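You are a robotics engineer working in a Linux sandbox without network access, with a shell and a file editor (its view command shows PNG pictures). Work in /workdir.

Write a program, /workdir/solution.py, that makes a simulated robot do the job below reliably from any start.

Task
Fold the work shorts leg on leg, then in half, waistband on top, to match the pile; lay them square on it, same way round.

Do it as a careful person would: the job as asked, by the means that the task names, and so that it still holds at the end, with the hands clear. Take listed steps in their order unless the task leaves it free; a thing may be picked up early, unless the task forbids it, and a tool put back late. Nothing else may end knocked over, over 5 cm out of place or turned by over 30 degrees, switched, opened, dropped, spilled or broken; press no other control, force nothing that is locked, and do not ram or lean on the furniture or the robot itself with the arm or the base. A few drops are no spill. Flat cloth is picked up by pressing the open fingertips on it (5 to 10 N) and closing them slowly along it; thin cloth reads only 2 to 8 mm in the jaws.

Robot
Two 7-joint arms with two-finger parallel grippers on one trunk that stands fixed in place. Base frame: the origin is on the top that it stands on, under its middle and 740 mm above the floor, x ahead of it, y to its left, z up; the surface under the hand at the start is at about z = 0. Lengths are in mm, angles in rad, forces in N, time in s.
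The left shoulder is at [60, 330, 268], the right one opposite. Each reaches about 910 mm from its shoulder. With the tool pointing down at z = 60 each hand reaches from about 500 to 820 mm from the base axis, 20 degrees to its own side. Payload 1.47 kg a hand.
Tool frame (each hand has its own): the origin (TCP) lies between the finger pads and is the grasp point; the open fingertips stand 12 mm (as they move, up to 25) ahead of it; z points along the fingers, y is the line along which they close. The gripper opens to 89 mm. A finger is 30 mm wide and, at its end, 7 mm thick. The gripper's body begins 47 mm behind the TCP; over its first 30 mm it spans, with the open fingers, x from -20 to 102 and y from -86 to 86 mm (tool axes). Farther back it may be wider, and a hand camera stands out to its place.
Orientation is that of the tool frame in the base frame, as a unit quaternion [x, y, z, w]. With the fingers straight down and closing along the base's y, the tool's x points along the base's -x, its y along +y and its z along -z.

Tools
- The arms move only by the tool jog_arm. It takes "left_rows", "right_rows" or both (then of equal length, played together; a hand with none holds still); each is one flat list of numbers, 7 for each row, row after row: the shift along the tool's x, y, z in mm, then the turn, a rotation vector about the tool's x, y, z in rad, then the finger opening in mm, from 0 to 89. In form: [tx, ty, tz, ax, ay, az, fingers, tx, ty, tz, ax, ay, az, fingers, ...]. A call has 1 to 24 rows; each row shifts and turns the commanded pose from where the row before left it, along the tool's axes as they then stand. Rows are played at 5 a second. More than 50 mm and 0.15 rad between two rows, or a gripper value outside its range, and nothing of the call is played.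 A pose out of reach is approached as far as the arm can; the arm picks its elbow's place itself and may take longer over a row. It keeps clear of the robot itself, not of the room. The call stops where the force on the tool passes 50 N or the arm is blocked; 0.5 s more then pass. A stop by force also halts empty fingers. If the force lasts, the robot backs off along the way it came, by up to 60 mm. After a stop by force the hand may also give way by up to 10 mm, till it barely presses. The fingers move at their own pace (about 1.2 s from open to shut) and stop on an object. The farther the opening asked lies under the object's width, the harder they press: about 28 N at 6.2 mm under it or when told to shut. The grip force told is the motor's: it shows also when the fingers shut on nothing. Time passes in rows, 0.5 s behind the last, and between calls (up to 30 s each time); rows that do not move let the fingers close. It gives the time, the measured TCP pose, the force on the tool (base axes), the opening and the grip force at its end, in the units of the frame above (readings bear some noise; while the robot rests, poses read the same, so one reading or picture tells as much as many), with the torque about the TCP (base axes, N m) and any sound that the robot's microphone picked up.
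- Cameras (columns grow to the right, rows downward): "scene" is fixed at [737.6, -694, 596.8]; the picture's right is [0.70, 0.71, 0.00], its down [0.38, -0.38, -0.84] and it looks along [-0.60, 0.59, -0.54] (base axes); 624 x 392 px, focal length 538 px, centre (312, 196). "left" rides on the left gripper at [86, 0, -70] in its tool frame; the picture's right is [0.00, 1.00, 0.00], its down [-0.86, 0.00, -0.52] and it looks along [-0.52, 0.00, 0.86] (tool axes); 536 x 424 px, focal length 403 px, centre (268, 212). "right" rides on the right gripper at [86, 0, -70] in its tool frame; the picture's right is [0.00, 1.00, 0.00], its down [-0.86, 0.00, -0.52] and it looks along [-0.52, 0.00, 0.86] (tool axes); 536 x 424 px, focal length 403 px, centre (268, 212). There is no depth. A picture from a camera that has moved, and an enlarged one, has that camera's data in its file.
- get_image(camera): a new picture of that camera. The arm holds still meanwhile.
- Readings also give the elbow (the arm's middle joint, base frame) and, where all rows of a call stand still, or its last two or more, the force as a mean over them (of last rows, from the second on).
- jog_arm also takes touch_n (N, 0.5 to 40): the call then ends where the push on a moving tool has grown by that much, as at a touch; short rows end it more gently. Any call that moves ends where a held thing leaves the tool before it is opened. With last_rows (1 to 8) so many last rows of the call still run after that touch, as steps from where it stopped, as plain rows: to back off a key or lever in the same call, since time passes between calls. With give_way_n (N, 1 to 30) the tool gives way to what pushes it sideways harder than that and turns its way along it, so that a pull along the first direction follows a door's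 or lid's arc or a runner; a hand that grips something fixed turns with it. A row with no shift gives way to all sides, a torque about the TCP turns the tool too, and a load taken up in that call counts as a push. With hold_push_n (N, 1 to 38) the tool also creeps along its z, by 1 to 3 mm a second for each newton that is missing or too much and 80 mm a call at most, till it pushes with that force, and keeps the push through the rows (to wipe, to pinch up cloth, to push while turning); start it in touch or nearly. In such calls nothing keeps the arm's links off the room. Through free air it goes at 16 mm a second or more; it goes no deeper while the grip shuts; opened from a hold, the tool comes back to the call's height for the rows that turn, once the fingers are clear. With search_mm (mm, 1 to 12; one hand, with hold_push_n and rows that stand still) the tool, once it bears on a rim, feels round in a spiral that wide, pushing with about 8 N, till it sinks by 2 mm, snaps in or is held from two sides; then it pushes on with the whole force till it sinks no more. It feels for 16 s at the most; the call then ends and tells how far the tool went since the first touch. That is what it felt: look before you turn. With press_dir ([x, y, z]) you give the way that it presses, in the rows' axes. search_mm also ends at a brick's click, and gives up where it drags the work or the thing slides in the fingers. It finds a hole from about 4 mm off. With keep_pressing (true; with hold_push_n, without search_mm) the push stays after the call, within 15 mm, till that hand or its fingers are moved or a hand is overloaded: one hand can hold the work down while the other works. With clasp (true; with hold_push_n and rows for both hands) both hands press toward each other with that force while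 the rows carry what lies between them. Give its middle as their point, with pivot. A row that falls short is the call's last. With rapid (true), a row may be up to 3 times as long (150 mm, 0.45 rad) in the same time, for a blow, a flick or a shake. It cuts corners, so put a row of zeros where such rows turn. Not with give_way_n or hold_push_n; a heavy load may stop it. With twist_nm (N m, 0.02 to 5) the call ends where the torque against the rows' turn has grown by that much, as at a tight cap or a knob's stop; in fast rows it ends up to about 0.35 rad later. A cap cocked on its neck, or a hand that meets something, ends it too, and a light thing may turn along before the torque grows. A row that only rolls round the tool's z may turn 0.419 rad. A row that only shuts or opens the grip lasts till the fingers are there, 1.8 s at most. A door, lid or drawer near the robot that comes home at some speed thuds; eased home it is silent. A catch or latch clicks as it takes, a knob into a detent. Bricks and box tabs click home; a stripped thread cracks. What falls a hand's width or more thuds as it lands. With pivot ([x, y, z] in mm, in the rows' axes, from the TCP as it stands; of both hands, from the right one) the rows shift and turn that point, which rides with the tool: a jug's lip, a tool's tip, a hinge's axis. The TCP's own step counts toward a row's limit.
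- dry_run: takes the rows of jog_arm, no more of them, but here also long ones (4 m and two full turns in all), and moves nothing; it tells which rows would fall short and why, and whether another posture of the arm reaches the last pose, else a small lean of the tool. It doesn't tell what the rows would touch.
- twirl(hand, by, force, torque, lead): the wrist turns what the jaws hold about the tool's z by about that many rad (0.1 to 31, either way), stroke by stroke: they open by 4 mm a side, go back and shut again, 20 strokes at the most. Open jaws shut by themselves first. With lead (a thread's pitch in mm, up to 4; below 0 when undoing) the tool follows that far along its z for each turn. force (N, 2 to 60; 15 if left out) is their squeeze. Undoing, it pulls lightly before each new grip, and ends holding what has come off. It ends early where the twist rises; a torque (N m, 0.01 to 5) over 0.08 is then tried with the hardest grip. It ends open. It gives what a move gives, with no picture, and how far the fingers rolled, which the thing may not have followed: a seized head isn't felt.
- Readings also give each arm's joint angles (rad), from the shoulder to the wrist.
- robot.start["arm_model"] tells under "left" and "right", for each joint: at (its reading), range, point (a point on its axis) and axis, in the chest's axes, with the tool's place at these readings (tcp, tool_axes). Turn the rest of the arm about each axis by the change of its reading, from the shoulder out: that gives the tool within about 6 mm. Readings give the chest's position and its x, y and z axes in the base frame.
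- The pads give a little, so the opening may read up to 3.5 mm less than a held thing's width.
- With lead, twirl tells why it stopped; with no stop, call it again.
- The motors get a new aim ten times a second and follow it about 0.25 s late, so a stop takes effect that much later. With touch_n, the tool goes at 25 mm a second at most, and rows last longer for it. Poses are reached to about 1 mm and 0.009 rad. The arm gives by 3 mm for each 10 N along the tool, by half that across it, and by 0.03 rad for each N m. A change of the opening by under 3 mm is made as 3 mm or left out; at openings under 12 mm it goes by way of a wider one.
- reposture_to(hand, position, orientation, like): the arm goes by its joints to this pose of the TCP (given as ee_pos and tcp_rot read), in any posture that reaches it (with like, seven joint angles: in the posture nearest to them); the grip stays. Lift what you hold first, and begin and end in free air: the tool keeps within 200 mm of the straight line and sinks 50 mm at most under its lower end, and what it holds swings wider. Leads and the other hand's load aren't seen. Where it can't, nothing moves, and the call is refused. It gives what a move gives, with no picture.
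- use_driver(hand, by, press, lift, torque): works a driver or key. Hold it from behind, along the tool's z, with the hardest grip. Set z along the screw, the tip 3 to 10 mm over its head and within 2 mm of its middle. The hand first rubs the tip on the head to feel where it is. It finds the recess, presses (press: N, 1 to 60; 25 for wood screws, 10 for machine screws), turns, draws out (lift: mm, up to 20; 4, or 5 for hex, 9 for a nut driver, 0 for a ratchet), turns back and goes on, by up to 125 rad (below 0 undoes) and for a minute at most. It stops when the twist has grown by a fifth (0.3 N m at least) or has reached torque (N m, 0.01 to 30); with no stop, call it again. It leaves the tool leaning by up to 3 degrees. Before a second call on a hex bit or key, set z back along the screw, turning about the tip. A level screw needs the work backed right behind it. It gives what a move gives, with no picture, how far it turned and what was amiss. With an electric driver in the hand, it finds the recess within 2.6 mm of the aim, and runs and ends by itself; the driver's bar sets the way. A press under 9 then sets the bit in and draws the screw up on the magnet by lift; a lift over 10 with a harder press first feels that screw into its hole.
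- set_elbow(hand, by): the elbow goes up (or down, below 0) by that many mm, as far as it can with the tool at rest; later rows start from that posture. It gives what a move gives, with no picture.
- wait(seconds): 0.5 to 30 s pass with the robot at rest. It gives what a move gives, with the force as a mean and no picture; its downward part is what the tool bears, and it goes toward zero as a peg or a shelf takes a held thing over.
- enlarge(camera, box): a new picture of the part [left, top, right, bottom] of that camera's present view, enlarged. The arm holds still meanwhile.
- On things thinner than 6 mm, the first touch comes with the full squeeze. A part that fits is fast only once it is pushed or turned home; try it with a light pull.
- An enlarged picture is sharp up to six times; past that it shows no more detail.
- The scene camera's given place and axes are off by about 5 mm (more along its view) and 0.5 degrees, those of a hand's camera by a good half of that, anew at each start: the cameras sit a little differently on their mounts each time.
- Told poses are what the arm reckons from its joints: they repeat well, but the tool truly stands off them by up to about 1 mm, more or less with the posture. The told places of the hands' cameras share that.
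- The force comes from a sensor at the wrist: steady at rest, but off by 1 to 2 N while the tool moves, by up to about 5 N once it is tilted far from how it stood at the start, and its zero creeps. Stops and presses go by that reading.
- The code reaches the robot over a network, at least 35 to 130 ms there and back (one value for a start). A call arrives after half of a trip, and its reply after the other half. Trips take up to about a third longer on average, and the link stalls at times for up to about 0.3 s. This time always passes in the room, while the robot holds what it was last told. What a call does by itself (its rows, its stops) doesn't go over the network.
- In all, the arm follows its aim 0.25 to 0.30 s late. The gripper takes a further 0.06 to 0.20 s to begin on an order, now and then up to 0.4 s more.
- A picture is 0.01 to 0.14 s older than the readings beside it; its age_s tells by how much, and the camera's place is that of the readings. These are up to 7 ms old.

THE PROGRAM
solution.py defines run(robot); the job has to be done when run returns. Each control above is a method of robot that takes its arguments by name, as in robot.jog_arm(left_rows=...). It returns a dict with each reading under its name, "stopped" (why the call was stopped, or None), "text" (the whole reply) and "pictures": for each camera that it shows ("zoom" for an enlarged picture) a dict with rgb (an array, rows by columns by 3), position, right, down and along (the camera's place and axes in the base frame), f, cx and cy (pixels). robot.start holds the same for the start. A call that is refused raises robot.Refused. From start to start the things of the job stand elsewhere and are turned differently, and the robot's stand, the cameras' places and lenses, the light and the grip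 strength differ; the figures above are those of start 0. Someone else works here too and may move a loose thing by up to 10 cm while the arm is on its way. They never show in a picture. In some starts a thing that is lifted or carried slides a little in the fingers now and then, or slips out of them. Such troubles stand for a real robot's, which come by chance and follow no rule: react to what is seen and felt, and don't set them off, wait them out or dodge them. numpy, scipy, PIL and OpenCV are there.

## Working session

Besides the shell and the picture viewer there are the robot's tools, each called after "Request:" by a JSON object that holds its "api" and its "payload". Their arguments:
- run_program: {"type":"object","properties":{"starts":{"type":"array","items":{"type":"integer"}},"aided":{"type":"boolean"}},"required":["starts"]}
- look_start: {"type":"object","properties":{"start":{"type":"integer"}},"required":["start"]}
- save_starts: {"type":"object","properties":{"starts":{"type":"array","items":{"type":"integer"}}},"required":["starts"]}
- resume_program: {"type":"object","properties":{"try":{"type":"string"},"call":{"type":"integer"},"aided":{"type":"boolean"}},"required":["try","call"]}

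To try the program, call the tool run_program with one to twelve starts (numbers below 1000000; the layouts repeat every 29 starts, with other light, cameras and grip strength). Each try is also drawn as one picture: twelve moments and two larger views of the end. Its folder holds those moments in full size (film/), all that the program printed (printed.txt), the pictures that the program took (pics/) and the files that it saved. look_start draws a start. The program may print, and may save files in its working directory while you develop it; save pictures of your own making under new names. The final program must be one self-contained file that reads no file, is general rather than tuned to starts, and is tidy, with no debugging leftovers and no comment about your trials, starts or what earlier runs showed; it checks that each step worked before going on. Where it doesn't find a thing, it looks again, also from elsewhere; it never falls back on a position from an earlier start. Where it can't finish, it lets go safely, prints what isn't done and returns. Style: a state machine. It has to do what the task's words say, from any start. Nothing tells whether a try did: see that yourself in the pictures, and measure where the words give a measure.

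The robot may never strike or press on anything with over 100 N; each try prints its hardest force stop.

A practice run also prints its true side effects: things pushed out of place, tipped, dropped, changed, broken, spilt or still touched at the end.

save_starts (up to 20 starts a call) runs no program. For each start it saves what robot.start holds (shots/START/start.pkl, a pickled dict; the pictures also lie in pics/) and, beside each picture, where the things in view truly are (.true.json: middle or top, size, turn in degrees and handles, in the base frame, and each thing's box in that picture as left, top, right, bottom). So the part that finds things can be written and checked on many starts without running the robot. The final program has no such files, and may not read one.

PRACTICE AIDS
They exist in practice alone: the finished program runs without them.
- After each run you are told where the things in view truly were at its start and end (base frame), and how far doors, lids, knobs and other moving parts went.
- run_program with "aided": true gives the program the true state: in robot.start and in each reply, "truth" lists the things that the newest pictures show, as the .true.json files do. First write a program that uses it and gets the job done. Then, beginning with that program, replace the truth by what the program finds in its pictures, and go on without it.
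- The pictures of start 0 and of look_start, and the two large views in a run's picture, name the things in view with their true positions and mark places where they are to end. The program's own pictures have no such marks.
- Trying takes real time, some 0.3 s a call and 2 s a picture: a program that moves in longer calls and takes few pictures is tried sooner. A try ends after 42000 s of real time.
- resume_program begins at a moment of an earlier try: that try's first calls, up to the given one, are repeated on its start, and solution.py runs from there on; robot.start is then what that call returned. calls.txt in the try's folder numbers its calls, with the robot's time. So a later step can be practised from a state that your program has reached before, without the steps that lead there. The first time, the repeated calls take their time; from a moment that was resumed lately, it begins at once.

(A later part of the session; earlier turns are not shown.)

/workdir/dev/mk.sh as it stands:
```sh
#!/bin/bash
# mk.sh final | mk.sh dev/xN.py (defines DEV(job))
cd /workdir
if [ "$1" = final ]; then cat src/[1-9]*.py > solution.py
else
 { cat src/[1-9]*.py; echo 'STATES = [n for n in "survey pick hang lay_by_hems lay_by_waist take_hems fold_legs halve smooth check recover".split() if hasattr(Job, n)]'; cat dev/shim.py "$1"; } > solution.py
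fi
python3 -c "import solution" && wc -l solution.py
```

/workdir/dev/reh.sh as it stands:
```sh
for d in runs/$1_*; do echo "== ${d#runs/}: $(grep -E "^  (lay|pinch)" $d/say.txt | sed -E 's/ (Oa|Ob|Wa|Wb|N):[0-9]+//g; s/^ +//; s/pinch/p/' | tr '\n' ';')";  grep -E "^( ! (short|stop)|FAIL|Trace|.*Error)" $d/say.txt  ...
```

```bash
cd /workdir && cat dev/shim.py; cat dev/xall.py; dev/mk.sh dev/x3.py; awk 'length>125' src/*.py | wc -l
```

```text
# ================= development shim
import pickle, time, traceback
T0 = time.time()
LOG = []
def say(*a):
    with open("say.txt", "a") as f: f.write(" ".join(map(str, a)) + "\n")
def I(v): return np.round(np.asarray(v, float)).astype(int).tolist()
def S(v): return ",".join(map(str, I(v)))
class Spy:
    def __init__(s, r): s.r = r; s.start = r.start; s.Refused = r.Refused; s.tag = ""; s.truth = r.start.get("truth"); s.n = 0; s.last = r.start; s.fmax = 0
    def __getattr__(s, name):
        f = getattr(s.r, name)
        def call(**kw):
            s.n += 1
            r = f(**kw)
            if "left_ee_pos" in r:
                for h in HANDS:
                    a, b = s.last[h + "_width"], r[h + "_width"]
                    if a < 20 and b < a - 1.3: say(f"   ~{h[0]} #{s.n} w{a}>{b} z{r[h+'_ee_pos'][2]:.0f}")
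                s.last = r
            if r.get("truth"): s.truth = r["truth"]
            if name == "reposture_to": say(" ! reposture", kw["hand"], s.n, np.round(r[kw["hand"] + "_joint angles"], 1).tolist())
            if name == "jog_arm":
                for h in HANDS:
                    q = r[h + "_joint angles"]; wound = abs(q[0] + SIDE[h] * bearing(h, r[h + "_ee_pos"])) > 1.4
                    if wound and not s.__dict__.get("w" + h): say(" ! wound", h, s.n, S(r[h + "_ee_pos"]), np.round(q, 1).tolist())
                    s.__dict__["w" + h] = wound
            if name in ("get_image", "enlarge"):
                p = list(r["pictures"].values())[0]
                t = [x for x in r.get("truth") or [] if x["name"].startswith("blue")]
                LOG.append(dict(tag=s.tag, pic=p, truth=t[0] if t else None, all=r.get("truth"), call=s.n))
                pickle.dump(LOG, open("log.pkl", "wb"))
            elif name == "jog_arm":
                if r["stopped"] and "touch_n" not in kw: say(" ! stop", s.tag, s.n, r["stopped"][:110])
                if "out of reach" in r["text"]: say(" ! short", s.tag, s.n, [l for l in r["text"].split("\n") if "out of reach" in l][0].replace("hand out of reach, approached as far as the arm can", "")[:120], *[S(r[h + "_ee_pos"]) for h in HANDS])
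            return r
        return call
    def show(s, tag):
        L = s.last
        say(f"{tag} #{s.n} t{L['clock']:.0f}", *[f"{h[0]}{S(L[h+'_ee_pos'])} w{L[h+'_width']} g{L[h+'_gripper_force']:.0f} F{norm(np.array(L[h+'_wrist_force'])):.0f}" for h in HANDS if L[h+'_width'] < 30])
    def keys(s):
        T = [t for t in s.truth or [] if t["name"].startswith("blue")]
        if not T or "own_corners" not in T[0]: return {}
        return dict(zip(["Oa", "Ob", "Wb", "Wa", "N"], np.array(T[0]["own_corners"] + [T[0]["neck"]])))
    def near(s, p):
        k = s.keys(); p = np.asarray(p)
        return " ".join(f"{n}:{d}" for d, n in sorted((int(norm(v[:len(p)] - p)), n) for n, v in k.items())[:2])
def hook(cls, name, before=None, after=None):
    f = getattr(cls, name)
    def g(self, *a, **k):
        if before: before(self, *a, **k)
        r = f(self, *a, **k)
        if after: after(self, r, *a, **k)
        return r
    g.__name__ = name
    setattr(cls, name, g)
def state_hook(name):
    def b(j): j.robot.tag = name; j.robot.show(name.upper())
    hook(Job, name, b)
for n in STATES: state_hook(n)
_print = print
def print(*a): say("PRINT", *a); _print(*a)
def note(**k): LOG[-1].setdefault("notes", {}).update(k); pickle.dump(LOG, open("log.pkl", "wb"))
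def scene(h, tag):
    old = h.robot.tag; h.robot.tag = tag; h.robot.get_image(camera="scene"); h.robot.tag = old
hook(Hands, "pinch", lambda h, g, *a, **k: say("  pinch", *[f"{n[0]}{S(p)} {h.robot.near(p)}" for n, p in g.items()]), lambda h, *a, **k: h.robot.show("  shut"))
hook(Hands, "find_low_corner", None, lambda h, r, holder, *a: say("  corner", None if r is None else f"{S(r)} {h.robot.near(r)} L{norm(h.at[holder][:3]-r):.0f}", "held", h.robot.near(h.at[holder][:3])))
hook(Hands, "grab", None, lambda h, *a: h.robot.show("  grab"))
hook(Hands, "tighten", None, lambda h, *a: say(f"  taut {norm(h.span()):.0f} T{h.tension():.1f}"))
hook(Hands, "lay", lambda h, lane, *a, **k: say(f"  lay {S(lane.origin)} {np.degrees(lane.turn):.0f}"))
hook(Hands, "let_go", lambda h: h.robot.show("  laid"))
def seen(j, *a):
    T = [t for t in j.robot.truth or [] if t["name"].startswith("blue")]
    say("  seen", T and T[0].get("lies_open"), *[n + S(v) for n, v in j.robot.keys().items()])
    note(shorts=np.packbits(j.shorts), unknown=np.packbits(j.unknown), lane=(j.lane.origin, j.lane.turn), pile=(j.site.pile.origin, j.site.pile.turn))
hook(Job, "view", None, seen)
hook(Job, "survey", None, lambda j, r: note(table=np.packbits(j.site.table > 0), pile=(j.site.pile.origin, j.site.pile.turn)))
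def run(robot):
    job = Job(Spy(robot))
    try: DEV(job)
    except Exception: say(traceback.format_exc()[-900:])
    job.robot.show("END"); say(f"real {time.time()-T0:.0f}")
class Late(Exception): pass
def guard(j):
    if j.robot.last["clock"] - j.robot.start["clock"] > LIMIT: raise Late()
LIMIT = 900
hook(Hands, 'sweep', lambda h, o: len(o) == 1 and min(o.values()) == 0 and h.robot.tag != 'pick' and say('  AGAIN', *o))
for n in ("survey", "pick", "hang", "take_hems"): hook(Job, n, guard)
def DEV(job):
    JOB.append(job)
    try: job.run()
    except Late: say("LATE")
hook(Hands, "let_go", lambda h: scene(h, "down"))
def held(h, *a):
    if h.robot.tag in ("fold_legs", "halve", "lay_by_waist"):
        old = h.robot.tag; h.robot.tag = "held"
        for c in ("scene",) + (HANDS if old != "lay_by_waist" else ()): h.robot.get_image(camera=c)
        h.robot.tag = old
hook(Hands, "tighten", None, held)
def spy(name, show):
    f = globals()[name]
    def g(*a, **k):
        r = f(*a, **k); say("  " + name, show(r)); return r
    globals()[name] = g
spy("find_waist", lambda r: f"{r[1]:.0f}")
spy("find_slit", lambda r: f"c{r[0,2]:.0f} h{r[-1,2]:.0f} w{r[-min(8,len(r)),1]:.0f}" if len(r) else "-")
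spy("find_legs", lambda r: (note(legs=(r[0].origin, r[0].turn)), f"{r[1]:.0f} O{r[2]:.0f}")[1])
spy("band_shows", lambda r: "".join("01"[int(v)] for v in r))
def top(j, *a):
    scene(j.hands, "pat"); T = [t for t in j.robot.truth or [] if t["name"].startswith("blue")]
    if T: say("  top", T[0]["top_z"])
hook(Job, "check", top)
def fin(j, r):
    note(pile=(j.site.pile.origin, j.site.pile.turn))
    p = dict(LOG[-1]["pic"]); p.update({k: np.array(p[k], float) for k in ("position", "right", "down", "along")})
    u = project(p, raised(j.site.pile([-30, 330, 330, -30], [-30, -30, 300, 300]), 45.0)); c = u.mean(0); w = max(np.ptp(u[:, 0]), np.ptp(u[:, 1]) * 536 / 424) / 2
    hand = min(HANDS, key=lambda h: norm(j.hands.at[h][:3] - p["position"])); j.robot.tag = "zoom"
    j.robot.enlarge(camera=hand, box=[int(max(c[0] - w, 0)), int(max(c[1] - w * 424 / 536, 0)), int(min(c[0] + w, 535)), int(min(c[1] + w * 424 / 536, 423))])
    say("  final", *[n + S([*j.site.pile.local(v), v[2]]) for n, v in j.robot.keys().items()])
def looked(h, r, *a):
    if h.robot.tag == "check": fin(JOB[0], r)
hook(Hands, "look", None, looked)
JOB = []
1415 solution.py
0
```

Request:
{"api": "run_program", "payload": {"starts": [9,5,20,22,11,17,0,26,3,25]}}

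```text
start 9: the program ran to its end; ended at 111 s after 44 calls; force stops 0; side effects: none; picture: runs/047_start9/film.png
truly, at the start (base frame, mm): blue work shorts middle [292.0, -157.0, 27.0], its own corners (two of the hem, then the upper outer ends) [[267.0, -106.0, 1.0], [224.0, -222.0, 1.0], [243.0, -168.0, 13.0], [211.0, -122.0, 1.0]], the middle of its top edge [214.0, -277.0, 34.0], 24% lying open; folded work shorts middle [284.0, 233.0, 24.0], turned 89.0 degrees; folded work shorts middle [304.0, 232.0, 8.0], turned 86.0 degrees
truly, at the end (base frame, mm): blue work shorts middle [292.0, -157.0, 27.0], its own corners (two of the hem, then the upper outer ends) [[267.0, -106.0, 1.0], [224.0, -222.0, 1.0], [243.0, -168.0, 13.0], [211.0, -122.0, 1.0]], the middle of its top edge [214.0, -277.0, 34.0], 24% lying open
Done: the shorts lie folded on the pile.

start 5: the program ran to its end; ended at 110 s after 41 calls; force stops 0; side effects: none; picture: runs/047_start5/film.png
truly, at the start (base frame, mm): blue work shorts middle [378.0, -238.0, 27.0], its own corners (two of the hem, then the upper outer ends) [[330.0, -206.0, 2.0], [352.0, -328.0, 1.0], [341.0, -272.0, 13.0], [290.0, -248.0, 1.0]], the middle of its top edge [372.0, -380.0, 34.0], 24% lying open; folded work shorts middle [299.0, 233.0, 24.0], turned 102.0 degrees; folded work shorts middle [316.0, 230.0, 8.0], turned 100.0 degrees
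truly, at the end (base frame, mm): blue work shorts middle [378.0, -238.0, 27.0], its own corners (two of the hem, then the upper outer ends) [[330.0, -206.0, 2.0], [352.0, -328.0, 1.0], [341.0, -272.0, 13.0], [290.0, -248.0, 1.0]], the middle of its top edge [372.0, -380.0, 34.0], 24% lying open
Done: the shorts lie folded on the pile.

start 20: the program ran to its end; ended at 111 s after 43 calls; force stops 0; side effects: none; picture: runs/047_start20/film.png
truly, at the start (base frame, mm): blue work shorts middle [350.0, -166.0, 27.0], its own corners (two of the hem, then the upper outer ends) [[321.0, -115.0, 2.0], [285.0, -234.0, 1.0], [301.0, -179.0, 13.0], [266.0, -134.0, 1.0]], the middle of its top edge [278.0, -289.0, 33.0], 24% lying open; folded work shorts middle [286.0, 250.0, 24.0], turned 89.0 degrees; folded work shorts middle [306.0, 250.0, 8.0], turned 86.0 degrees
truly, at the end (base frame, mm): blue work shorts middle [350.0, -166.0, 27.0], its own corners (two of the hem, then the upper outer ends) [[321.0, -115.0, 2.0], [285.0, -234.0, 1.0], [301.0, -179.0, 13.0], [266.0, -134.0, 1.0]], the middle of its top edge [278.0, -289.0, 33.0], 24% lying open
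Done: the shorts lie folded on the pile.

start 22: the program ran to its end; ended at 118 s after 43 calls; force stops 0; side effects: none; picture: runs/047_start22/film.png
truly, at the start (base frame, mm): blue work shorts middle [147.0, -56.0, 27.0], its own corners (two of the hem, then the upper outer ends) [[142.0, 2.0, 2.0], [60.0, -92.0, 1.0], [97.0, -48.0, 13.0], [84.0, 7.0, 1.0]], the middle of its top edge [32.0, -140.0, 33.0], 24% lying open
truly, at the end (base frame, mm): blue work shorts middle [147.0, -56.0, 27.0], its own corners (two of the hem, then the upper outer ends) [[142.0, 2.0, 2.0], [60.0, -92.0, 1.0], [97.0, -48.0, 13.0], [84.0, 7.0, 1.0]], the middle of its top edge [32.0, -140.0, 33.0], 24% lying open
Done: the shorts lie folded on the pile.

start 11: the program ran to its end; ended at 109 s after 41 calls; force stops 0; side effects: none; picture: runs/047_start11/film.png
truly, at the start (base frame, mm): blue work shorts middle [318.0, -52.0, 27.0], its own corners (two of the hem, then the upper outer ends) [[274.0, -16.0, 2.0], [283.0, -140.0, 1.0], [278.0, -83.0, 13.0], [230.0, -54.0, 1.0]], the middle of its top edge [297.0, -193.0, 34.0], 24% lying open; folded work shorts middle [321.0, 357.0, 24.0], turned 73.0 degrees; folded work shorts middle [331.0, 342.0, 8.0], turned 70.0 degrees
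truly, at the end (base frame, mm): blue work shorts middle [318.0, -52.0, 27.0], its own corners (two of the hem, then the upper outer ends) [[274.0, -16.0, 2.0], [283.0, -140.0, 1.0], [278.0, -83.0, 13.0], [230.0, -54.0, 1.0]], the middle of its top edge [297.0, -193.0, 34.0], 24% lying open; folded work shorts middle [321.0, 357.0, 24.0], turned 73.0 degrees; folded work shorts middle [331.0, 342.0, 8.0], turned 70.0 degrees
Done: the shorts lie folded on the pile.

start 17: the program ran to its end; ended at 114 s after 43 calls; force stops 0; side effects: none; picture: runs/047_start17/film.png
truly, at the start (base frame, mm): blue work shorts middle [288.0, -98.0, 27.0], its own corners (two of the hem, then the upper outer ends) [[255.0, -51.0, 2.0], [230.0, -172.0, 1.0], [241.0, -116.0, 13.0], [202.0, -75.0, 1.0]], the middle of its top edge [230.0, -228.0, 34.0], 24% lying open; folded work shorts middle [317.0, 421.0, 24.0], turned 91.0 degrees; folded work shorts middle [336.0, 423.0, 8.0], turned 88.0 degrees
truly, at the end (base frame, mm): blue work shorts middle [288.0, -98.0, 27.0], its own corners (two of the hem, then the upper outer ends) [[255.0, -51.0, 2.0], [230.0, -172.0, 1.0], [241.0, -116.0, 13.0], [202.0, -75.0, 1.0]], the middle of its top edge [230.0, -228.0, 34.0], 24% lying open; folded work shorts middle [317.0, 421.0, 24.0], turned 91.0 degrees; folded work shorts middle [336.0, 423.0, 8.0], turned 88.0 degrees
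Done: the shorts lie folded on the pile.

start 0: the program ran to its end; ended at 107 s after 41 calls; force stops 0; side effects: none; picture: runs/047_start0/film.png
truly, at the start (base frame, mm): blue work shorts middle [318.0, -344.0, 27.0], its own corners (two of the hem, then the upper outer ends) [[272.0, -307.0, 2.0], [283.0, -432.0, 1.0], [278.0, -374.0, 13.0], [229.0, -346.0, 1.0]], the middle of its top edge [298.0, -485.0, 34.0], 24% lying open; folded work shorts middle [227.0, 42.0, 24.0], turned 89.0 degrees; folded work shorts middle [247.0, 43.0, 8.0], turned 87.0 degrees
truly, at the end (base frame, mm): blue work shorts middle [318.0, -344.0, 27.0], its own corners (two of the hem, then the upper outer ends) [[272.0, -307.0, 2.0], [283.0, -432.0, 1.0], [278.0, -374.0, 13.0], [229.0, -346.0, 1.0]], the middle of its top edge [298.0, -485.0, 33.0], 24% lying open
Done: the shorts lie folded on the pile.

start 26: the program ran to its end; ended at 120 s after 44 calls; force stops 0; side effects: none; picture: runs/047_start26/film.png
truly, at the start (base frame, mm): blue work shorts middle [382.0, -359.0, 27.0], its own corners (two of the hem, then the upper outer ends) [[356.0, -308.0, 1.0], [316.0, -426.0, 1.0], [334.0, -371.0, 13.0], [300.0, -326.0, 1.0]], the middle of its top edge [308.0, -481.0, 33.0], 24% lying open; folded work shorts middle [255.0, 54.0, 24.0], turned 78.0 degrees; folded work shorts middle [268.0, 42.0, 8.0], turned 75.0 degrees
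truly, at the end (base frame, mm): blue work shorts middle [382.0, -360.0, 27.0], its own corners (two of the hem, then the upper outer ends) [[356.0, -308.0, 1.0], [316.0, -426.0, 1.0], [333.0, -371.0, 13.0], [300.0, -326.0, 1.0]], the middle of its top edge [308.0, -481.0, 33.0], 24% lying open
Done: the shorts lie folded on the pile.

start 3: the program ran to its end; ended at 110 s after 42 calls; force stops 0; side effects: none; picture: runs/047_start3/film.png
truly, at the start (base frame, mm): blue work shorts middle [293.0, -414.0, 27.0], its own corners (two of the hem, then the upper outer ends) [[253.0, -373.0, 1.0], [247.0, -496.0, 1.0], [249.0, -440.0, 13.0], [204.0, -405.0, 1.0]], the middle of its top edge [255.0, -552.0, 34.0], 24% lying open; folded work shorts middle [257.0, 71.0, 24.0], turned 110.0 degrees; folded work shorts middle [280.0, 66.0, 8.0], turned 108.0 degrees
truly, at the end (base frame, mm): blue work shorts middle [293.0, -414.0, 27.0], its own corners (two of the hem, then the upper outer ends) [[253.0, -373.0, 2.0], [247.0, -496.0, 1.0], [249.0, -440.0, 13.0], [204.0, -405.0, 1.0]], the middle of its top edge [255.0, -552.0, 33.0], 24% lying open
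Done: the shorts lie folded on the pile.

start 25: the program ran to its end; ended at 112 s after 43 calls; force stops 0; side effects: none; picture: runs/047_start25/film.png
truly, at the start (base frame, mm): blue work shorts middle [295.0, -355.0, 27.0], its own corners (two of the hem, then the upper outer ends) [[260.0, -309.0, 1.0], [240.0, -431.0, 1.0], [249.0, -375.0, 13.0], [208.0, -335.0, 1.0]], the middle of its top edge [241.0, -487.0, 33.0], 24% lying open; folded work shorts middle [244.0, 78.0, 24.0], turned 93.0 degrees; folded work shorts middle [263.0, 80.0, 8.0], turned 90.0 degrees
truly, at the end (base frame, mm): blue work shorts middle [295.0, -355.0, 27.0], its own corners (two of the hem, then the upper outer ends) [[260.0, -309.0, 1.0], [240.0, -431.0, 1.0], [248.0, -375.0, 13.0], [208.0, -335.0, 1.0]], the middle of its top edge [241.0, -487.0, 32.0], 24% lying open
Done: the shorts lie folded on the pile.
```

```bash
cd /workdir && ls runs | tail -3; bash dev/reh.sh 047
```

```text
047_start3
047_start5
047_start9
== 047_start0: lay 520,-380 0;p l250,-204  r250,-556 ;lay 200,260 150;p l226,245  r546,60 ;lay 280,-280 200;p r294,-295  l474,-241 ;lay 322,-111 -5;
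== 047_start11: lay 540,-120 0;p l270,56  r270,-296 ;lay 200,-240 210;p r226,-225  l546,-40 ;lay 380,-120 290;p r395,-106  l341,74 ;lay 364,176 -22;
== 047_start17: lay 500,-40 10;p l204,86  r265,-260 ;lay 160,40 160;p l188,30  r536,-97 ;lay 280,-140 250;p r301,-139  l375,34 ;lay 415,259 -5;
== 047_start20: lay 540,-220 0;p l270,-44  r270,-396 ;lay 200,20 140;p l223,1  r506,-237 ;lay 240,-240 200;p r254,-255  l434,-201 ;lay 379,94 -6;
== 047_start22: lay 520,280 0;p l250,456  r250,104 ;lay 220,220 140;p l243,201  r526,-37 ;lay 260,0 220;p r278,-10  l429,103 ;lay 517,171 -47;
== 047_start25: lay 520,-380 0;p l250,-204  r250,-556 ;lay 200,-240 210;p r226,-225  l546,-40 ;lay 440,-300 310;p r450,-282  l337,-131 ;lay 355,-60 -1;
== 047_start26: lay 520,-380 0;p l250,-204  r250,-556 ;lay 200,-240 210;p r226,-225  l546,-40 ;lay 500,180 340;p r499,201  l326,275 ;lay 317,-116 -17;
== 047_start3: lay 540,-360 0;p l270,-184  r270,-536 ;lay 200,-240 210;p r226,-225  l546,-40 ;lay 440,-300 310;p r450,-282  l337,-131 ;lay 402,-46 15;
== 047_start5: lay 540,-220 0;p l270,-44  r270,-396 ;lay 200,20 140;p l223,1  r506,-237 ;lay 240,-220 200;p r254,-235  l434,-181 ;lay 428,100 7;
== 047_start9: lay 540,-220 0;p l270,-44  r270,-396 ;lay 200,-240 210;p r226,-225  l546,-40 ;lay 420,-240 300;p r433,-223  l348,-55 ;lay 378,79 -5;
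```

```bash
cd /workdir && dev/mk.sh final && rm -rf src_048 && cp -r src src_048 && python3 -m pyflakes solution.py 2>/dev/null | head; cat dev/ufin.py
```

```text
1297 solution.py
exec(open('/workdir/dev/ulib.py').read())
ims=[]
for d in sys.argv[1:]:
    P=pics(d); S=first_site(P); C=close(P)
    F=find_pile(plan_view([C[-2]],28.)>CLOTH_BLUE,S.pile(*PILE_MIDDLE))
    print(d,'pile',np.round(S.pile(*PILE_MIDDLE)),round(np.degrees(S.pile.turn)),'->',None if F is None else (np.round(F(*PILE_MIDDLE)).tolist(),round(np.degrees(F.turn))))
    F=F or S.pile; B=Frame(F(*PILE_MIDDLE),F.turn+.017)
    im,to=rect(C[-1],B,(-200,200),(-180,180),z=45,res=1.,gain=1.6); poly(im,to,B([-158.5,158.5,158.5,-158.5],[-139,-139,139,139])); text(im,d); ims.append(im)
mont(ims,4)
```

Request:
{"api": "run_program", "payload": {"starts": [1000,1005,1010,1015,1020,1025,1030,1035,1040,1045,1050,1055]}}

```text
start 1000: the program ran to its end; ended at 389 s after 168 calls; force stops 0; side effects: none; picture: runs/048_start1000/film.png
truly, at the start (base frame, mm): blue work shorts middle [234.0, 14.0, 27.0], its own corners (two of the hem, then the upper outer ends) [[221.0, 71.0, 2.0], [152.0, -32.0, 1.0], [183.0, 16.0, 13.0], [163.0, 68.0, 1.0]], the middle of its top edge [130.0, -83.0, 34.0], 24% lying open; folded work shorts middle [474.0, 448.0, 24.0], turned 46.0 degrees; folded work shorts middle [490.0, 436.0, 8.0], turned 43.0 degrees
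truly, at the end (base frame, mm): blue work shorts middle [465.0, 427.0, 44.0], its own corners (two of the hem, then the upper outer ends) [[531.0, 564.0, 43.0], [495.0, 589.0, 47.0], [418.0, 543.0, 41.0], [409.0, 563.0, 64.0]], the middle of its top edge [282.0, 449.0, 52.0], 30% lying open; folded work shorts middle [474.0, 448.0, 24.0], turned 46.0 degrees; folded work shorts middle [490.0, 436.0, 8.0], turned 43.0 degrees
hang: the cloth left the left hand
hang: the cloth left the left hand
Done: the shorts lie folded on the pile.

start 1005: the program ran to its end; ended at 302 s after 117 calls; force stops 0; side effects: none; picture: runs/048_start1005/film.png
truly, at the start (base frame, mm): blue work shorts middle [295.0, -105.0, 27.0], its own corners (two of the hem, then the upper outer ends) [[247.0, -73.0, 1.0], [268.0, -195.0, 1.0], [258.0, -139.0, 13.0], [207.0, -115.0, 1.0]], the middle of its top edge [287.0, -247.0, 34.0], 24% lying open
truly, at the end (base frame, mm): blue work shorts middle [362.0, 399.0, 43.0], its own corners (two of the hem, then the upper outer ends) [[250.0, 528.0, 34.0], [232.0, 531.0, 58.0], [215.0, 415.0, 42.0], [251.0, 422.0, 68.0]], the middle of its top edge [260.0, 241.0, 54.0], 29% lying open; folded work shorts middle [343.0, 409.0, 24.0], turned 100.0 degrees; folded work shorts middle [360.0, 408.0, 8.0], turned 98.0 degrees
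Done: the shorts lie folded on the pile.

start 1010: the program ran to its end; ended at 346 s after 136 calls; force stops 0; side effects: none; picture: runs/048_start1010/film.png
truly, at the start (base frame, mm): blue work shorts middle [161.0, -66.0, 27.0], its own corners (two of the hem, then the upper outer ends) [[166.0, -9.0, 2.0], [68.0, -85.0, 1.0], [113.0, -49.0, 13.0], [110.0, 7.0, 1.0]], the middle of its top edge [32.0, -127.0, 33.0], 24% lying open; folded work shorts middle [519.0, 350.0, 24.0], turned 43.0 degrees; folded work shorts middle [532.0, 335.0, 8.0], turned 41.0 degrees
truly, at the end (base frame, mm): blue work shorts middle [515.0, 330.0, 44.0], its own corners (two of the hem, then the upper outer ends) [[618.0, 420.0, 39.0], [584.0, 473.0, 45.0], [471.0, 467.0, 48.0], [469.0, 461.0, 68.0]], the middle of its top edge [319.0, 361.0, 51.0], 29% lying open
Done: the shorts lie folded on the pile.

start 1015: the program ran to its end; ended at 294 s after 118 calls; force stops 0; side effects: none; picture: runs/048_start1015/film.png
truly, at the start (base frame, mm): blue work shorts middle [318.0, -344.0, 27.0], its own corners (two of the hem, then the upper outer ends) [[272.0, -307.0, 2.0], [283.0, -432.0, 1.0], [278.0, -374.0, 13.0], [229.0, -346.0, 1.0]], the middle of its top edge [298.0, -485.0, 34.0], 24% lying open; folded work shorts middle [227.0, 42.0, 24.0], turned 89.0 degrees; folded work shorts middle [247.0, 43.0, 8.0], turned 87.0 degrees
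truly, at the end (base frame, mm): blue work shorts middle [238.0, 24.0, 44.0], its own corners (two of the hem, then the upper outer ends) [[226.0, 195.0, 33.0], [178.0, 196.0, 42.0], [91.0, 72.0, 46.0], [96.0, 89.0, 53.0]], the middle of its top edge [80.0, -96.0, 55.0], 30% lying open
Done: the shorts lie folded on the pile.

start 1020: the program ran to its end; ended at 288 s after 124 calls; force stops 0; side effects: none; picture: runs/048_start1020/film.png
truly, at the start (base frame, mm): blue work shorts middle [378.0, -238.0, 27.0], its own corners (two of the hem, then the upper outer ends) [[330.0, -206.0, 2.0], [352.0, -328.0, 1.0], [341.0, -272.0, 13.0], [290.0, -248.0, 1.0]], the middle of its top edge [372.0, -380.0, 34.0], 24% lying open; folded work shorts middle [299.0, 233.0, 24.0], turned 102.0 degrees; folded work shorts middle [316.0, 230.0, 8.0], turned 100.0 degrees
truly, at the end (base frame, mm): blue work shorts middle [320.0, 226.0, 46.0], its own corners (two of the hem, then the upper outer ends) [[287.0, 367.0, 34.0], [229.0, 375.0, 39.0], [187.0, 241.0, 33.0], [165.0, 253.0, 63.0]], the middle of its top edge [186.0, 73.0, 47.0], 29% lying open
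Done: the shorts lie folded on the pile.

start 1025: the program ran to its end; ended at 294 s after 114 calls; force stops 0; side effects: none; picture: runs/048_start1025/film.png
truly, at the start (base frame, mm): blue work shorts middle [211.0, -36.0, 27.0], its own corners (two of the hem, then the upper outer ends) [[184.0, 15.0, 2.0], [144.0, -103.0, 1.0], [162.0, -48.0, 13.0], [128.0, -3.0, 1.0]], the middle of its top edge [137.0, -158.0, 34.0], 24% lying open; folded work shorts middle [503.0, 408.0, 24.0], turned 55.0 degrees; folded work shorts middle [514.0, 395.0, 8.0], turned 52.0 degrees
truly, at the end (base frame, mm): blue work shorts middle [498.0, 388.0, 45.0], its own corners (two of the hem, then the upper outer ends) [[554.0, 539.0, 34.0], [509.0, 573.0, 29.0], [409.0, 497.0, 44.0], [432.0, 499.0, 69.0]], the middle of its top edge [312.0, 368.0, 51.0], 29% lying open; folded work shorts middle [503.0, 408.0, 24.0], turned 55.0 degrees
Done: the shorts lie folded on the pile.

start 1030: the program ran to its end; ended at 342 s after 136 calls; force stops 0; side effects: none; picture: runs/048_start1030/film.png
truly, at the start (base frame, mm): blue work shorts middle [354.0, -135.0, 27.0], its own corners (two of the hem, then the upper outer ends) [[330.0, -83.0, 1.0], [284.0, -198.0, 1.0], [305.0, -145.0, 13.0], [274.0, -98.0, 1.0]], the middle of its top edge [274.0, -253.0, 33.0], 24% lying open; folded work shorts middle [363.0, 314.0, 24.0], turned 100.0 degrees; folded work shorts middle [380.0, 312.0, 8.0], turned 97.0 degrees
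truly, at the end (base frame, mm): blue work shorts middle [386.0, 306.0, 45.0], its own corners (two of the hem, then the upper outer ends) [[314.0, 447.0, 33.0], [279.0, 424.0, 45.0], [242.0, 321.0, 46.0], [250.0, 345.0, 52.0]], the middle of its top edge [263.0, 163.0, 49.0], 30% lying open; folded work shorts middle [363.0, 314.0, 24.0], turned 100.0 degrees
Done: the shorts lie folded on the pile.

start 1035: the program ran to its end; ended at 419 s after 170 calls; force stops 0; side effects: none; picture: runs/048_start1035/film.png
truly, at the start (base frame, mm): blue work shorts middle [350.0, -166.0, 27.0], its own corners (two of the hem, then the upper outer ends) [[321.0, -115.0, 2.0], [285.0, -234.0, 1.0], [301.0, -179.0, 13.0], [266.0, -134.0, 1.0]], the middle of its top edge [278.0, -289.0, 33.0], 24% lying open; folded work shorts middle [286.0, 250.0, 24.0], turned 89.0 degrees; folded work shorts middle [306.0, 250.0, 8.0], turned 86.0 degrees
truly, at the end (base frame, mm): blue work shorts middle [305.0, 223.0, 45.0], its own corners (two of the hem, then the upper outer ends) [[255.0, 371.0, 36.0], [225.0, 359.0, 48.0], [175.0, 270.0, 49.0], [178.0, 299.0, 61.0]], the middle of its top edge [145.0, 111.0, 55.0], 29% lying open
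lay_by_waist: the cloth left the left hand
Done: the shorts lie folded on the pile.

start 1040: the program ran to its end; ended at 341 s after 140 calls; force stops 0; side effects: none; picture: runs/048_start1040/film.png
truly, at the start (base frame, mm): blue work shorts middle [295.0, -355.0, 27.0], its own corners (two of the hem, then the upper outer ends) [[260.0, -309.0, 1.0], [240.0, -431.0, 1.0], [249.0, -375.0, 13.0], [208.0, -335.0, 1.0]], the middle of its top edge [241.0, -487.0, 33.0], 24% lying open; folded work shorts middle [244.0, 78.0, 24.0], turned 93.0 degrees; folded work shorts middle [263.0, 80.0, 8.0], turned 90.0 degrees
truly, at the end (base frame, mm): blue work shorts middle [256.0, 64.0, 47.0], its own corners (two of the hem, then the upper outer ends) [[189.0, 211.0, 36.0], [257.0, 214.0, 34.0], [118.0, 136.0, 49.0], [125.0, 89.0, 51.0]], the middle of its top edge [111.0, -45.0, 52.0], 28% lying open
Done: the shorts lie folded on the pile.

start 1045: the program ran to its end; ended at 297 s after 123 calls; force stops 0; side effects: none; picture: runs/048_start1045/film.png
truly, at the start (base frame, mm): blue work shorts middle [353.0, -201.0, 27.0], its own corners (two of the hem, then the upper outer ends) [[324.0, -150.0, 2.0], [288.0, -269.0, 1.0], [304.0, -214.0, 13.0], [269.0, -170.0, 1.0]], the middle of its top edge [282.0, -324.0, 34.0], 24% lying open; folded work shorts middle [372.0, 300.0, 24.0], turned 95.0 degrees; folded work shorts middle [391.0, 301.0, 8.0], turned 92.0 degrees
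truly, at the end (base frame, mm): blue work shorts middle [380.0, 284.0, 43.0], its own corners (two of the hem, then the upper outer ends) [[336.0, 437.0, 33.0], [274.0, 425.0, 27.0], [240.0, 327.0, 49.0], [251.0, 322.0, 61.0]], the middle of its top edge [254.0, 140.0, 42.0], 30% lying open
Done: the shorts lie folded on the pile.

start 1050: the program ran to its end; ended at 290 s after 115 calls; force stops 0; side effects: none; picture: runs/048_start1050/film.png
truly, at the start (base frame, mm): blue work shorts middle [227.0, -5.0, 27.0], its own corners (two of the hem, then the upper outer ends) [[230.0, 53.0, 2.0], [135.0, -27.0, 1.0], [179.0, 11.0, 13.0], [174.0, 67.0, 1.0]], the middle of its top edge [99.0, -69.0, 34.0], 24% lying open; folded work shorts middle [490.0, 383.0, 24.0], turned 30.0 degrees; folded work shorts middle [488.0, 365.0, 8.0], turned 27.0 degrees
truly, at the end (base frame, mm): blue work shorts middle [485.0, 366.0, 45.0], its own corners (two of the hem, then the upper outer ends) [[601.0, 459.0, 34.0], [582.0, 510.0, 44.0], [464.0, 507.0, 46.0], [489.0, 513.0, 50.0]], the middle of its top edge [312.0, 450.0, 52.0], 29% lying open
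Done: the shorts lie folded on the pile.

start 1055: the program ran to its end; ended at 271 s after 113 calls; force stops 0; side effects: none; picture: runs/048_start1055/film.png
truly, at the start (base frame, mm): blue work shorts middle [318.0, -52.0, 27.0], its own corners (two of the hem, then the upper outer ends) [[274.0, -16.0, 2.0], [283.0, -140.0, 1.0], [278.0, -83.0, 13.0], [230.0, -54.0, 1.0]], the middle of its top edge [297.0, -193.0, 34.0], 24% lying open; folded work shorts middle [321.0, 357.0, 24.0], turned 73.0 degrees; folded work shorts middle [331.0, 342.0, 8.0], turned 70.0 degrees
truly, at the end (base frame, mm): blue work shorts middle [335.0, 336.0, 45.0], its own corners (two of the hem, then the upper outer ends) [[344.0, 498.0, 34.0], [321.0, 514.0, 43.0], [214.0, 411.0, 45.0], [231.0, 433.0, 52.0]], the middle of its top edge [157.0, 261.0, 56.0], 29% lying open; folded work shorts middle [321.0, 357.0, 24.0], turned 73.0 degrees; folded work shorts middle [331.0, 342.0, 8.0], turned 70.0 degrees
Done: the shorts lie folded on the pile.
```

```bash
cd /workdir && cp solution.py solution_048.py && python3 dev/ufin.py runs/048_* 2>&1 | cut -c1-120; cat dev/ulib.py
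```

```text
Traceback (most recent call last):
  File "/workdir/dev/ufin.py", line 4, in <module>
    P=pics(d); S=first_site(P); C=close(P)
                 ~~~~~~~~~~^^^
  File "<string>", line 14, in first_site
  File "<string>", line 391, in plan_view
ValueError: zero-size array to reduction operation fmax which has no identity
# helpers for unaided runs (pics/ only)
exec(open('/workdir/dev/lib.py').read())
import os
def pics(d):
    out=[]; tint={}
    for f in sorted(glob.glob(f'/workdir/runs/{d}/pics/*.png'),key=lambda f:int(os.path.basename(f).split('_')[0])):
        n,cam=os.path.basename(f)[:-4].split('_')[:2]
        if int(n)==0: continue
        p=json.load(open(f[:-3]+'json')); p.update({k:np.array(p[k],float) for k in ("position","right","down","along")})
        p['rgb']=cv2.imread(f)[:,:,::-1].copy(); p['n']=int(n); p['cam']=cam
        p['tint']=tint[cam]=cloth_tint(p) or tint.get(cam,.43); out.append(p)
    return out
def first_site(P):
    blue=plan_view(P[:3],25.); wood=np.fmin.reduce([plan_view([p],0.) for p in P[:3]])<WOOD_BLUE
    table=hull(largest(ndimage.binary_opening(wood|(blue>CLOTH_BLUE),iterations=4)))
    return Site(table,find_pile((blue>CLOTH_BLUE)&table))
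def close(P): return [p for p in P if p['along'][2]<-.7 and abs(p['position'][2]-CLOSE_VIEW)<15]
def groups(P):
    G=[]
    for p in P:
        if p['along'][2]>-.7: continue
        if G and p['n']-G[-1][-1]['n']<=4: G[-1].append(p)
        else: G.append([p])
    return G
def seen(S,g):
    j=Job.__new__(Job); j.site=S; blue=np.full(CELLS.shape[:2],np.nan); j.hidden=np.ones(CELLS.shape[:2],bool)
    for p in g:
        s=plan_view([p],6.); blue=np.where(j.hidden&~np.isnan(s),s,blue); j.cloth_in(blue)
    return j
_s=open('/workdir/src/2_sight.py').read(); exec(_s[_s.index('def band_shows'):_s.index('def waist_grips')].replace('np.max(contrast, 0) > 0.03','np.max(contrast,0)').replace('band_shows','band_c'))
```

View /workdir/dev/a.png

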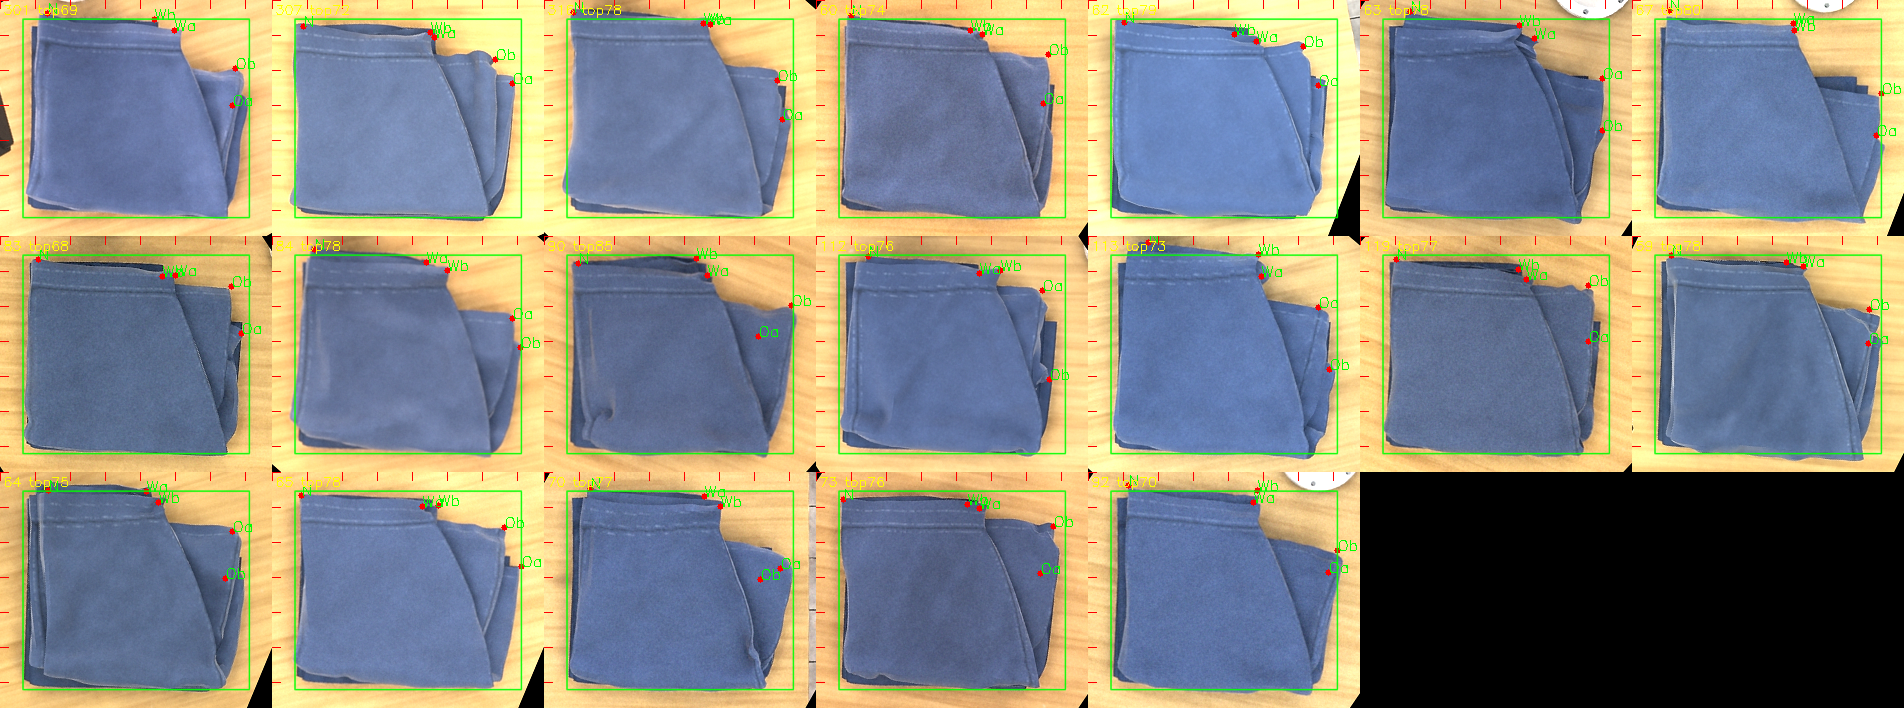

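```bash
cd /workdir && python3 dev/ufin.py $(cd runs; ls -d 048_*) 2>&1 | cut -c1-120
```

```text
048_start1000 pile [468. 450.] 45 -> ([470.0, 449.0], 45)
048_start1005 pile [339. 406.] 99 -> ([343.0, 407.0], 99)
048_start1010 pile [519. 347.] 42 -> ([518.0, 348.0], 42)
048_start1015 pile [227.  44.] 88 -> ([225.0, 46.0], 88)
048_start1020 pile [297. 223.] 100 -> ([298.0, 237.0], 101)
048_start1025 pile [500. 410.] 54 -> ([500.0, 411.0], 54)
048_start1030 pile [366. 305.] 98 -> ([365.0, 317.0], 99)
048_start1035 pile [286. 243.] 87 -> ([282.0, 252.0], 87)
048_start1040 pile [247.  77.] 92 -> ([247.0, 79.0], 92)
048_start1045 pile [371. 294.] 93 -> ([368.0, 301.0], 94)
048_start1050 pile [489. 384.] 29 -> ([490.0, 383.0], 29)
048_start1055 pile [319. 353.] 71 -> ([319.0, 357.0], 72)
```

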